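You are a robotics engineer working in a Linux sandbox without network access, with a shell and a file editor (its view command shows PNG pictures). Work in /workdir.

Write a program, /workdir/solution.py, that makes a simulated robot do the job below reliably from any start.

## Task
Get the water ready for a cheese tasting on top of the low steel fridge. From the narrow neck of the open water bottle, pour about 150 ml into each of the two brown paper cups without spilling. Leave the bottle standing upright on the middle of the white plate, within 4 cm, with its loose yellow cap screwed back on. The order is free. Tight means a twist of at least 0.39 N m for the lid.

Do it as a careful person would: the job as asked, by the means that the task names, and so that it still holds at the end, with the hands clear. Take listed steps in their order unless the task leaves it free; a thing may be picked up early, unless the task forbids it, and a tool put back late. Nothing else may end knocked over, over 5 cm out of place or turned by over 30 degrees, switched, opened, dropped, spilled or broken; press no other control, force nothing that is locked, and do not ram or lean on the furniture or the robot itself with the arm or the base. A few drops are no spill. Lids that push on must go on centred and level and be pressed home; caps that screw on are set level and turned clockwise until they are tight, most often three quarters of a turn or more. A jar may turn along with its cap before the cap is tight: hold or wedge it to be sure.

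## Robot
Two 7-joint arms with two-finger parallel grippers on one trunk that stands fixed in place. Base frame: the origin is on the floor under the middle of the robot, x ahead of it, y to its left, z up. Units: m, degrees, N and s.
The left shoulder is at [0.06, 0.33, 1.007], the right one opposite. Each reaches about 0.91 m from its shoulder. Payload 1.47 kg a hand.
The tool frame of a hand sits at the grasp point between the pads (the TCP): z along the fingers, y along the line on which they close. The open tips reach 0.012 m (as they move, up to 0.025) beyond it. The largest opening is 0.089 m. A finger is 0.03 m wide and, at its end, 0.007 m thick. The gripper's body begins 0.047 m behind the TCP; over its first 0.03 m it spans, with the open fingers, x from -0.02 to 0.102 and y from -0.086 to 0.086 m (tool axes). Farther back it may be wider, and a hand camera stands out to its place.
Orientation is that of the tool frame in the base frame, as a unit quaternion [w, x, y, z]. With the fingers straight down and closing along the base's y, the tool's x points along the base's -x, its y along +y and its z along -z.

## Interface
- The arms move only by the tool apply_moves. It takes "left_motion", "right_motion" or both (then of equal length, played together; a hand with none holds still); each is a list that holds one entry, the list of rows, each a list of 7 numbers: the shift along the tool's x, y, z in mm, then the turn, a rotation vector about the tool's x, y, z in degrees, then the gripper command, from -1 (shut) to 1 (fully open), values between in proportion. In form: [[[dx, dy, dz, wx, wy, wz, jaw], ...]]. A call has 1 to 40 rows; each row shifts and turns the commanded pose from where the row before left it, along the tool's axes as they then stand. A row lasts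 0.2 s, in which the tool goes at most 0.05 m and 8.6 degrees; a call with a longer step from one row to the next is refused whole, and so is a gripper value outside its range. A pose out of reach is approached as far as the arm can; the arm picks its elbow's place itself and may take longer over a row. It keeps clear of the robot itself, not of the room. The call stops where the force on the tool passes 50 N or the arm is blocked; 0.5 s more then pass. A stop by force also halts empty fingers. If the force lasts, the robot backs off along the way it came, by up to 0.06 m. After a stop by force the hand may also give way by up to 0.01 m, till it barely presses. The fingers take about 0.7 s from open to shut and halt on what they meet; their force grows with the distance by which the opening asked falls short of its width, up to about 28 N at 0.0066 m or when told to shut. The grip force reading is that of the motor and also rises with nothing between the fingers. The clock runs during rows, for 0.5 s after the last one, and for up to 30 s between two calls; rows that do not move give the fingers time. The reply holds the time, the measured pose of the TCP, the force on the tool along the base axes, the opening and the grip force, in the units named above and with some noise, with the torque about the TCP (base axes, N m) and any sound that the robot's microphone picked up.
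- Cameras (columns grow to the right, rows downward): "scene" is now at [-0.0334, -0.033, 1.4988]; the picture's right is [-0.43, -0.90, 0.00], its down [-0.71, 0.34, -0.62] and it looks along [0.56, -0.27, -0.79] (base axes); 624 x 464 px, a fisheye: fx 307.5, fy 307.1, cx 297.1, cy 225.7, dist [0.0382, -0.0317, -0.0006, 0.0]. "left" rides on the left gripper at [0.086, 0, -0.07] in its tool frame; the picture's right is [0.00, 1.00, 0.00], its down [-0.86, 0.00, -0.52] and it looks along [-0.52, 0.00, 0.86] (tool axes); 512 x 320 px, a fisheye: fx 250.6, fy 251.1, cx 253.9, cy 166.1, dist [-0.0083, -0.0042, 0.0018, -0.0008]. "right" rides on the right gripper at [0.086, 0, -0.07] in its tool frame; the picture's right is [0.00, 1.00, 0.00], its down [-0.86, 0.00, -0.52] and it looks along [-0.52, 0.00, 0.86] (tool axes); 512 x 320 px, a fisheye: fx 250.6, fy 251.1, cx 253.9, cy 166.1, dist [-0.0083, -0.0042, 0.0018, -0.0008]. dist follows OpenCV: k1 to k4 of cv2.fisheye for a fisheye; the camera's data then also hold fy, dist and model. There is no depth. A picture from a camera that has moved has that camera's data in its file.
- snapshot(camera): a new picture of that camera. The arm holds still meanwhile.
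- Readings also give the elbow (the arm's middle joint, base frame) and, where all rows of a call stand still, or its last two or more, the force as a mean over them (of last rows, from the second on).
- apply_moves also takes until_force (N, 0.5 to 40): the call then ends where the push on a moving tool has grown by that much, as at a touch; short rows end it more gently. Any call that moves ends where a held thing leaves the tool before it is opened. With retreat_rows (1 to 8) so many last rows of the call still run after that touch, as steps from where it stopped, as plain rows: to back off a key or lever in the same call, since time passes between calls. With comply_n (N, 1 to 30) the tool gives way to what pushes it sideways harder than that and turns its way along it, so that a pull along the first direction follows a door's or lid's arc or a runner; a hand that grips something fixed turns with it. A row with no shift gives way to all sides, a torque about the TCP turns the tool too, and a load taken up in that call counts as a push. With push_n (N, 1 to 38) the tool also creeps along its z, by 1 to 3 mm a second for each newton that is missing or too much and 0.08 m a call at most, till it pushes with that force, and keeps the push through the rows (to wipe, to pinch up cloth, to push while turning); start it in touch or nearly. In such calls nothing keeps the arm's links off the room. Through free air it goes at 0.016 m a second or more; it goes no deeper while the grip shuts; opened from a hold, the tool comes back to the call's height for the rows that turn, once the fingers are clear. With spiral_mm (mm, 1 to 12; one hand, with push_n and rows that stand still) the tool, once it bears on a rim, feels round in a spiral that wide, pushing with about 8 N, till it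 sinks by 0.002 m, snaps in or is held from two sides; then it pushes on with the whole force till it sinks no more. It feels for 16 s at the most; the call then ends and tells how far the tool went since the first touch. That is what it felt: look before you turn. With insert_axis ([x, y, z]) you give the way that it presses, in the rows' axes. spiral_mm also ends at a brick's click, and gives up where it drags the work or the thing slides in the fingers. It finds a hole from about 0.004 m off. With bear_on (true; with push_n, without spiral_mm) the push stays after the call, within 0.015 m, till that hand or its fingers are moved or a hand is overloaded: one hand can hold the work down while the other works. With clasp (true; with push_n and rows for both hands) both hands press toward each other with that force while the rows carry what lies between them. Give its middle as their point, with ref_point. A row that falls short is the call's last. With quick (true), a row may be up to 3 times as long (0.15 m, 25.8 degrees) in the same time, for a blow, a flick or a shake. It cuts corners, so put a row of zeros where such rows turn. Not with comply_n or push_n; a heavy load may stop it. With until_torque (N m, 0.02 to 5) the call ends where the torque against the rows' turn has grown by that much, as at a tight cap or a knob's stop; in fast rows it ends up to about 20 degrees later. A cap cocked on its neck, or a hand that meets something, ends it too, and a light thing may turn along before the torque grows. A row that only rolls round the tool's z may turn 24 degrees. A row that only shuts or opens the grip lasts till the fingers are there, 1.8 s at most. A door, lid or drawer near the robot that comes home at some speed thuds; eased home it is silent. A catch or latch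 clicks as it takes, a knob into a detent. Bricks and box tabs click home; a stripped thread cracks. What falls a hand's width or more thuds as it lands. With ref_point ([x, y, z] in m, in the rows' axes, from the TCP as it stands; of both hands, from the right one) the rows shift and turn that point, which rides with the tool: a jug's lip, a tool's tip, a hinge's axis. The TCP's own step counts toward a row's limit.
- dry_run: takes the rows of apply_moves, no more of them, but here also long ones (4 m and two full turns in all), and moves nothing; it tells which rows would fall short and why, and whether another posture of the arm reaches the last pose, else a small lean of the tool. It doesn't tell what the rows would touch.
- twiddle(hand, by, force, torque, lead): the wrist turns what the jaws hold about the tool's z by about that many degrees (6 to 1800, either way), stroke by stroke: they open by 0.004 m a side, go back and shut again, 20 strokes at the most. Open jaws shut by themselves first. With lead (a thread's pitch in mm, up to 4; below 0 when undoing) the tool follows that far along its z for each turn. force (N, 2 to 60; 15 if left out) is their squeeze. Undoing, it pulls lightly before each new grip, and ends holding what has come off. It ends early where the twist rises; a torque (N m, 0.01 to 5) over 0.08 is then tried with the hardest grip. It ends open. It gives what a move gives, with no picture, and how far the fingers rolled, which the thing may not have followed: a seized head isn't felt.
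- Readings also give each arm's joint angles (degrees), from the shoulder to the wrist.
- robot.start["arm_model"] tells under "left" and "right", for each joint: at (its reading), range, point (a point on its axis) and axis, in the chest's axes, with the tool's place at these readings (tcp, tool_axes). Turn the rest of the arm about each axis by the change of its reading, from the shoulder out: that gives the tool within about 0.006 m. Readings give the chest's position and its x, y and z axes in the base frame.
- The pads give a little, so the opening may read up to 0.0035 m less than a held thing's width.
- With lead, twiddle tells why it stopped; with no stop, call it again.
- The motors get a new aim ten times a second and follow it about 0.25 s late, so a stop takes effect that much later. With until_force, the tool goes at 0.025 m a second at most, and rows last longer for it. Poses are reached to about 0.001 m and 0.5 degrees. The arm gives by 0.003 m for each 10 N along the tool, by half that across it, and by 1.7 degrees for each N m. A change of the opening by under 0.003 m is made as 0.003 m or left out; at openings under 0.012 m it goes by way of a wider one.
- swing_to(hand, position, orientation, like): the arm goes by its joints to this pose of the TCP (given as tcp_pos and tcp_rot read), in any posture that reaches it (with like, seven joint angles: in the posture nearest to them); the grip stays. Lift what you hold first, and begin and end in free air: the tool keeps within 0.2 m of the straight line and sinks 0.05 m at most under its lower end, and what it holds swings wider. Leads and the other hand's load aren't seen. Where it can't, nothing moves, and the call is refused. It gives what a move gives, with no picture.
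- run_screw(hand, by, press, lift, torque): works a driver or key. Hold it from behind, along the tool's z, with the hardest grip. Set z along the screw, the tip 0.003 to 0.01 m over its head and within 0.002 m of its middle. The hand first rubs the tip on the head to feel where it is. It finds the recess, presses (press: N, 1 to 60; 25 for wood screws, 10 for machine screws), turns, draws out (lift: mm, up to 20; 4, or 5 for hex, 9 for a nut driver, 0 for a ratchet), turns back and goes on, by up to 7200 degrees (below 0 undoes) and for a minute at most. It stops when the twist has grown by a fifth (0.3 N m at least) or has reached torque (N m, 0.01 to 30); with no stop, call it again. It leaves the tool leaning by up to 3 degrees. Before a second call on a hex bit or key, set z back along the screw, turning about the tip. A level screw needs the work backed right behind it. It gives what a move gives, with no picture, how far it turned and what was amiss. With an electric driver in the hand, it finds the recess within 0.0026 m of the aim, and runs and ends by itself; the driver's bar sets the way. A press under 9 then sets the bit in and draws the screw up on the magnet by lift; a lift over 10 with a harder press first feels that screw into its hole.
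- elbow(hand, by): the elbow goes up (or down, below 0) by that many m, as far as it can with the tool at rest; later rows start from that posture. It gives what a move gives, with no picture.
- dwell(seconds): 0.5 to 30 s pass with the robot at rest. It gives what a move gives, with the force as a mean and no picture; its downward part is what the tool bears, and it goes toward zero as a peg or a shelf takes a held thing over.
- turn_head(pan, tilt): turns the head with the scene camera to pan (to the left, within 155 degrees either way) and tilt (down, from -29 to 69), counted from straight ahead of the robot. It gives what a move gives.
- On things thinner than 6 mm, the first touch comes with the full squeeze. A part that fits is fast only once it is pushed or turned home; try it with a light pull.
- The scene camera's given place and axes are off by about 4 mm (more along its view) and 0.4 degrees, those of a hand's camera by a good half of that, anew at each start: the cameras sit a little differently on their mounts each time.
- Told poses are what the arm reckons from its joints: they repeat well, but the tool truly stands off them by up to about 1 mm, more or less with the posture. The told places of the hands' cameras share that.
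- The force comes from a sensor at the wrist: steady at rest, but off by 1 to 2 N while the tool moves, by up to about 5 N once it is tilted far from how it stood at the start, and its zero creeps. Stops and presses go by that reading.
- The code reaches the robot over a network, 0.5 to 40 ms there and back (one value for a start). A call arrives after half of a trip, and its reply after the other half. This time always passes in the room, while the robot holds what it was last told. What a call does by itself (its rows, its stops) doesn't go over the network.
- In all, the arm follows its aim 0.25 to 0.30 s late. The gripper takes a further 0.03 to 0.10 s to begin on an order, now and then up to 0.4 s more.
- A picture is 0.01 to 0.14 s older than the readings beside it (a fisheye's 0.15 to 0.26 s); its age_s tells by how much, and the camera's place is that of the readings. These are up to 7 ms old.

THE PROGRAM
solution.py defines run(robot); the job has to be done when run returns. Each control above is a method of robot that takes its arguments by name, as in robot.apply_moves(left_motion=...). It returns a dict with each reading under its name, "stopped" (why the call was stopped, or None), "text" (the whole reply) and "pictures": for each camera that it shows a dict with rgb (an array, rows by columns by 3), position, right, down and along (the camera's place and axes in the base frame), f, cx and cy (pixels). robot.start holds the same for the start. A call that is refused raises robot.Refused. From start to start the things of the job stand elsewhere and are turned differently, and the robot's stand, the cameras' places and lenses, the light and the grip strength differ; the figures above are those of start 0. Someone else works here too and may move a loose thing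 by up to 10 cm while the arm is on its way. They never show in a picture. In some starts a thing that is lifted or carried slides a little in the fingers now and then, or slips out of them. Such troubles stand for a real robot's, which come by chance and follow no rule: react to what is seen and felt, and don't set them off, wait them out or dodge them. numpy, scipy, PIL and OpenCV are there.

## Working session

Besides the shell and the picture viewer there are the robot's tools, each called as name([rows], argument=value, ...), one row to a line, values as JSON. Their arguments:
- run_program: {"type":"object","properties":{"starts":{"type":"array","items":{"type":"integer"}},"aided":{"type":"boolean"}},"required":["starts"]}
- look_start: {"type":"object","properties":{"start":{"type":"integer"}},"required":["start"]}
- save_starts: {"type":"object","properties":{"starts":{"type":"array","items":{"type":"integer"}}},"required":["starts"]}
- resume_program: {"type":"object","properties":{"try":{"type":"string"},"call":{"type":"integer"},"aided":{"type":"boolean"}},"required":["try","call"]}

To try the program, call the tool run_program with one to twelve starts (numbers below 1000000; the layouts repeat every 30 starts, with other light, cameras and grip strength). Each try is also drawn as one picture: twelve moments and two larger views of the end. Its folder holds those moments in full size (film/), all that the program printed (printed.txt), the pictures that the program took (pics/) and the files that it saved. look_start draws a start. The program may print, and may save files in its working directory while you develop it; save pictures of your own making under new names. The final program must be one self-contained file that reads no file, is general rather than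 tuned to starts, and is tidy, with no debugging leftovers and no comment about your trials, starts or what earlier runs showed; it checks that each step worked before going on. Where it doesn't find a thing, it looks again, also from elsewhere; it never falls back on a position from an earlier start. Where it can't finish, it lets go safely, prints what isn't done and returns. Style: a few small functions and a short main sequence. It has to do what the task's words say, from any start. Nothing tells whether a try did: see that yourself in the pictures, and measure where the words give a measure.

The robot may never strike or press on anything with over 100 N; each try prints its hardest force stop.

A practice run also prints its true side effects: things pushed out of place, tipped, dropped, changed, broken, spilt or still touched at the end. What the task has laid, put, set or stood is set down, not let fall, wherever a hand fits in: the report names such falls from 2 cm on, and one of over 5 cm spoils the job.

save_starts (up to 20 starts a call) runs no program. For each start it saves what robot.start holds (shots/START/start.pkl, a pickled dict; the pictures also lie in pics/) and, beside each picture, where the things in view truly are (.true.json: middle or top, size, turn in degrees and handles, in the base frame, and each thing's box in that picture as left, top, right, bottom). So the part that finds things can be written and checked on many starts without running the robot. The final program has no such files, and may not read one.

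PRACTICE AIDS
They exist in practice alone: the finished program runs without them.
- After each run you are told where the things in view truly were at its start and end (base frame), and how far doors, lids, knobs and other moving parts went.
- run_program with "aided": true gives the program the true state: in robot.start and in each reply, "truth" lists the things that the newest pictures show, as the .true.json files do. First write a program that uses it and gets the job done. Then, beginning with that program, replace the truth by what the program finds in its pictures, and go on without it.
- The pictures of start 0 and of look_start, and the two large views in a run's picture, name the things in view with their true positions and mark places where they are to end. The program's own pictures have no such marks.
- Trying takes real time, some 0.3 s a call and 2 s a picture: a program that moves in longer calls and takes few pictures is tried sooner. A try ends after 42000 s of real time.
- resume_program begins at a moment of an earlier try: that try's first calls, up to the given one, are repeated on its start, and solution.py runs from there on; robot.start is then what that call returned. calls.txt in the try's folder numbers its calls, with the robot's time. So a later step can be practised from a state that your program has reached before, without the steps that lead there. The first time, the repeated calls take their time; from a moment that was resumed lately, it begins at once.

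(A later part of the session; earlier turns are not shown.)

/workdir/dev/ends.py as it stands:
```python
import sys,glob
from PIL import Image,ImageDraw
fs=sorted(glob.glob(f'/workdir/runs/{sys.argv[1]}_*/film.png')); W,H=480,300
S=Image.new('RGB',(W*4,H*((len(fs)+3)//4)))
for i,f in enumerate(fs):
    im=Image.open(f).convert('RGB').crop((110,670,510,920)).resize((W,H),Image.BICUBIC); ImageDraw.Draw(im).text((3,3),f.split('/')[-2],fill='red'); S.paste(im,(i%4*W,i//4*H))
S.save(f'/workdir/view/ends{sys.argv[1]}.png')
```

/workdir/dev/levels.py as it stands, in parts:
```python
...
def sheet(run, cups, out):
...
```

View /workdir/view/a.png

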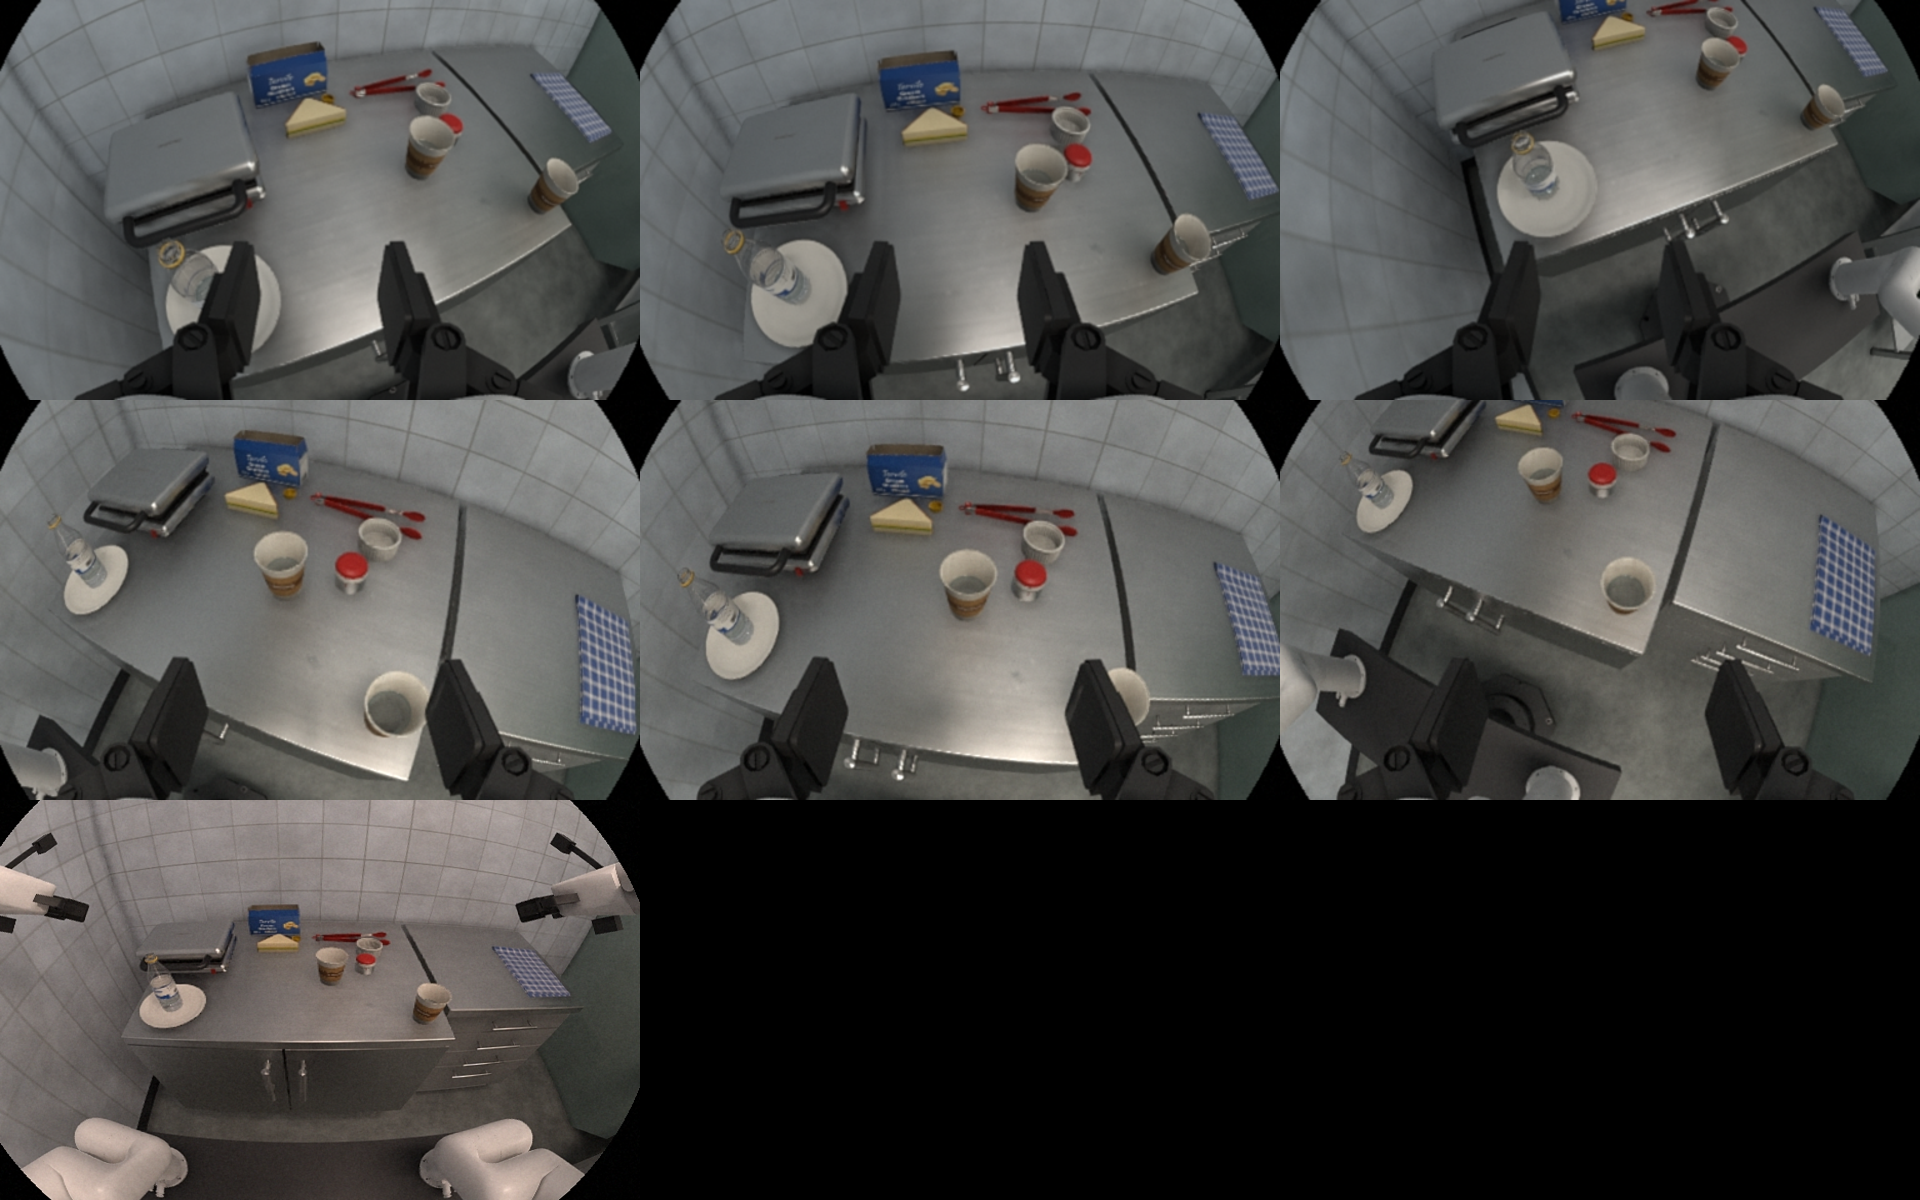

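```bash
cd /workdir && cmp solution.py dev/final_031.py && wc solution.py && python3 dev/ends.py 031 && python3 - <<'E'
import sys
sys.path.insert(0,'dev')
from levels import *
sheet('031',{184:[(.691,-.044),(.479,-.124)],185:[(.665,-.12),(.491,-.321)],186:[(.666,-.088),(.504,-.03)],187:[(.536,-.03),(.612,-.256)],188:[(.8,-.124),(.538,-.093)],189:[(.691,-.08),(.511,-.326)],190:[(.688,-.132),(.527,-.231)],191:[(.574,-.058),(.507,-.295)],192:[(.624,-.363),(.417,-.13)],193:[(.732,-.25),(.709,-.111)],194:[(.643,-.275),(.531,-.26)],195:[(.811,-.175),(.487,-.198)]},'/workdir/view/levels031.png')
E
ls -la view/ends031.png view/levels031.png
```

```text
 1115  6402 52028 solution.py
-rw-r--r-- 1 agent agent 1709879 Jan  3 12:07 view/ends031.png
-rw-r--r-- 1 agent agent 1424366 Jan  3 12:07 view/levels031.png
```

View /workdir/view/ends031.png

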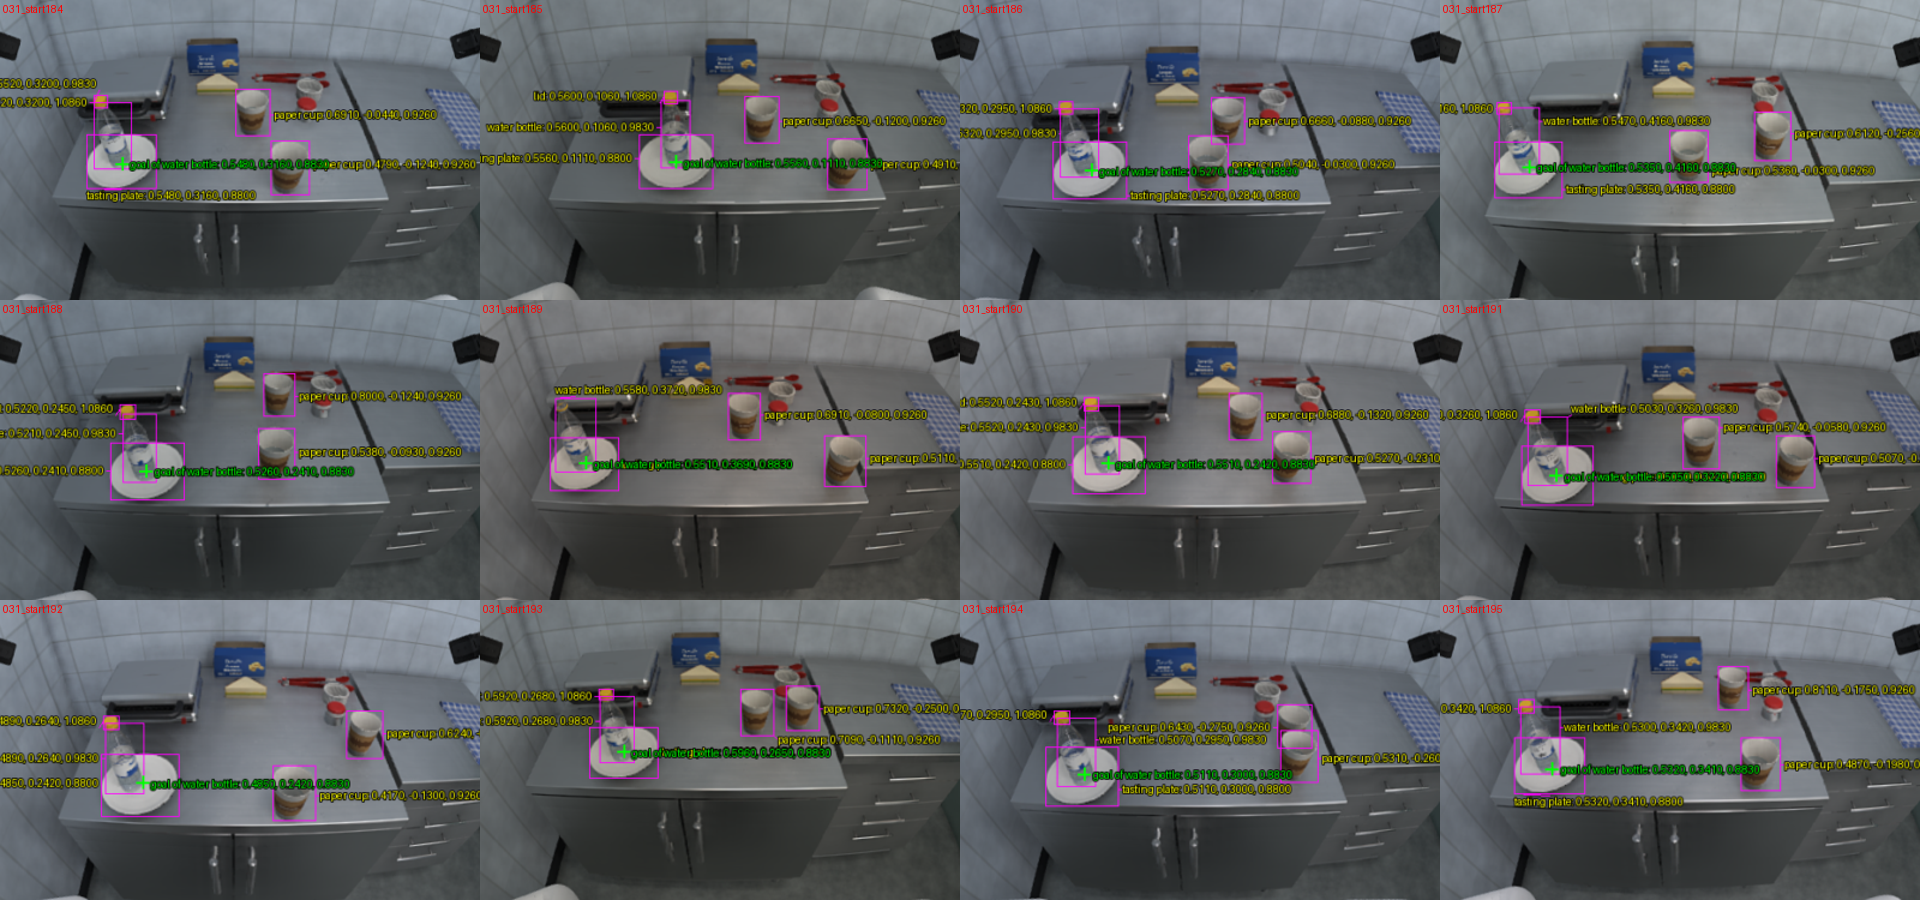

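View /workdir/view/levels031.png

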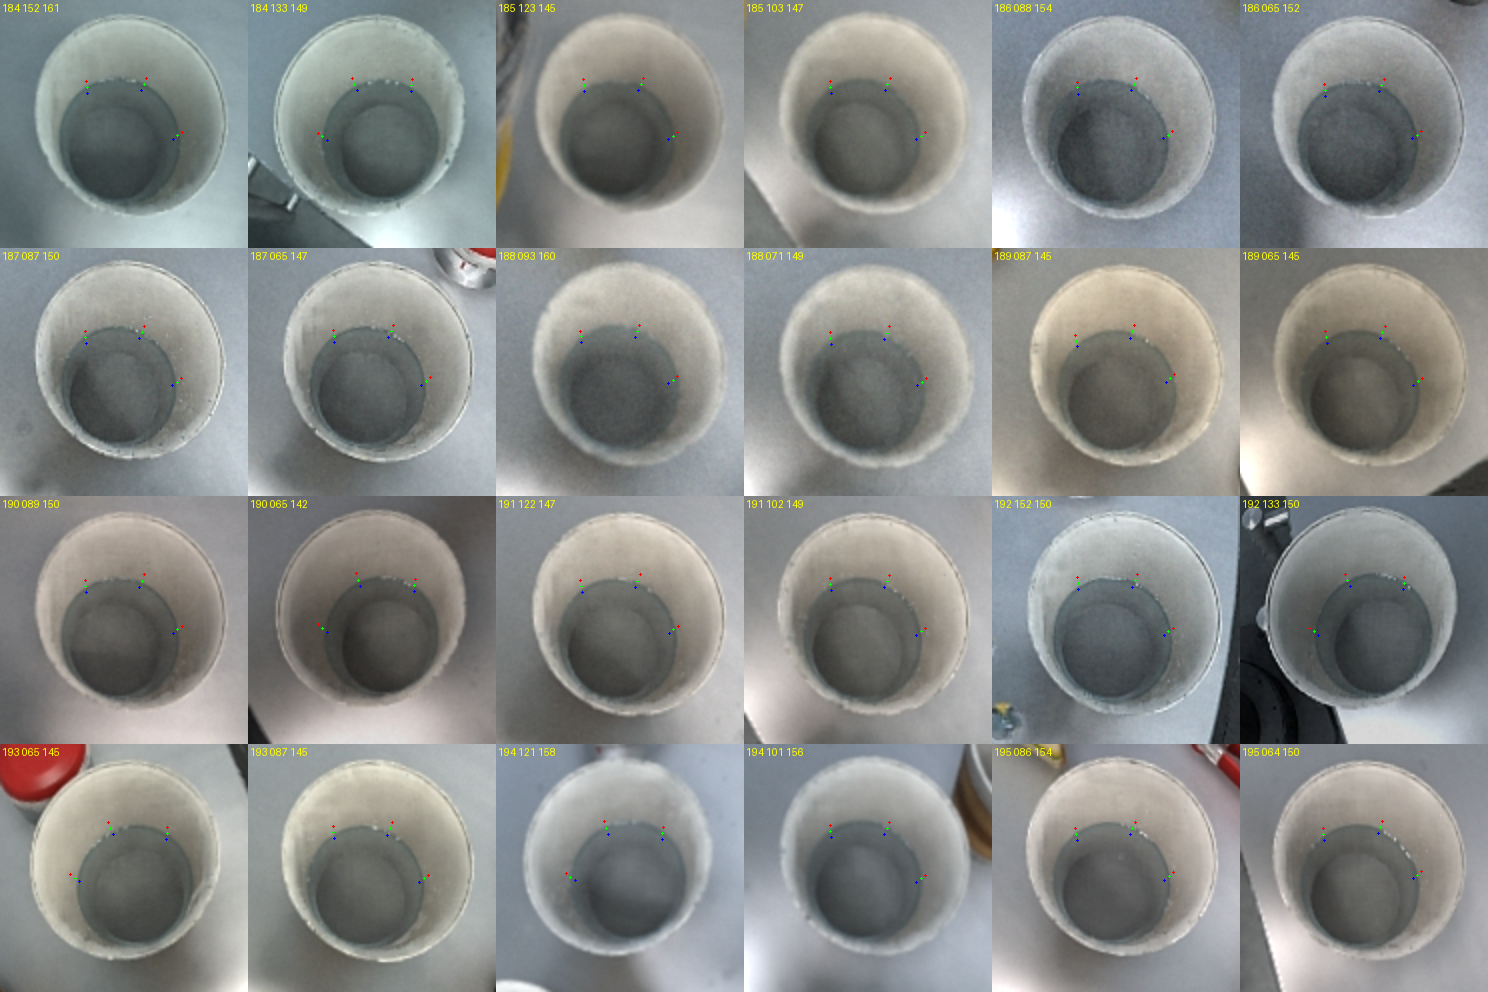

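```bash
cd /workdir && python3 -m py_compile solution.py && grep -nE "open\(|imwrite|\.save\(|pickle|truth|json|TODO|debug|start [0-9]" solution.py; grep -n "^import\|^from\|print(" solution.py; sed -n '/^def run/,$p' solution.py; for d in $(ls -d */031_start* 2>/dev/null); do echo "== $d"; cat $d/printed.txt | sort | uniq -c | head -12; done
```

```text
2:from contextlib import suppress
3:from functools import partial
4:from itertools import product
6:import cv2
7:import numpy as np
8:from scipy import ndimage
9:from scipy.spatial import cKDTree
10:from scipy.spatial.transform import Rotation
695:        print("Not seen:", ", ".join(missing))
1098:    print("Not done:", ", ".join(job.undone()))
1111:                return print("Done:", ", ".join(f"{job.served[cup]:.0f} ml in the {cup}" for cup in CUPS))
1114:            print(f"Starting afresh: {trouble}.")
def run(robot):
    job = Job(robot)
    for _ in range(20):
        try:
            unfold(job)
            withdraw(job, job.left)
            withdraw(job, job.right)
            if not survey(job):
                break
            if not job.undone():
                return print("Done:", ", ".join(f"{job.served[cup]:.0f} ml in the {cup}" for cup in CUPS))
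            work(job)
        except (Trouble, robot.Refused) as trouble:
            print(f"Starting afresh: {trouble}.")
    give_up(job)
== runs/031_start184
      1 Done: 163 ml in the first cup, 149 ml in the second cup
      1 Starting afresh: the bottle slid as it was lifted.
== runs/031_start185
      1 Done: 145 ml in the first cup, 145 ml in the second cup
      1 Starting afresh: the bottle slid as it was lifted.
== runs/031_start186
      1 Done: 154 ml in the first cup, 152 ml in the second cup
== runs/031_start187
      1 Done: 145 ml in the first cup, 149 ml in the second cup
== runs/031_start188
      1 Done: 163 ml in the first cup, 147 ml in the second cup
== runs/031_start189
      1 Not done: cap screwed on
      1 Starting afresh: the left arm did not get to its place.
     19 Starting afresh: there is no free way for the left arm.
== runs/031_start190
      1 Done: 152 ml in the first cup, 143 ml in the second cup
== runs/031_start191
      1 Done: 145 ml in the first cup, 149 ml in the second cup
== runs/031_start192
      1 Done: 149 ml in the first cup, 149 ml in the second cup
      1 Starting afresh: the bottle slid as it was lifted.
      1 Starting afresh: the bottle slid in the hand.
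== runs/031_start193
      1 Done: 147 ml in the first cup, 145 ml in the second cup
== runs/031_start194
      1 Done: 160 ml in the first cup, 156 ml in the second cup
      1 Starting afresh: the bottle slid as it was lifted.
== runs/031_start195
      1 Done: 154 ml in the first cup, 152 ml in the second cup
```

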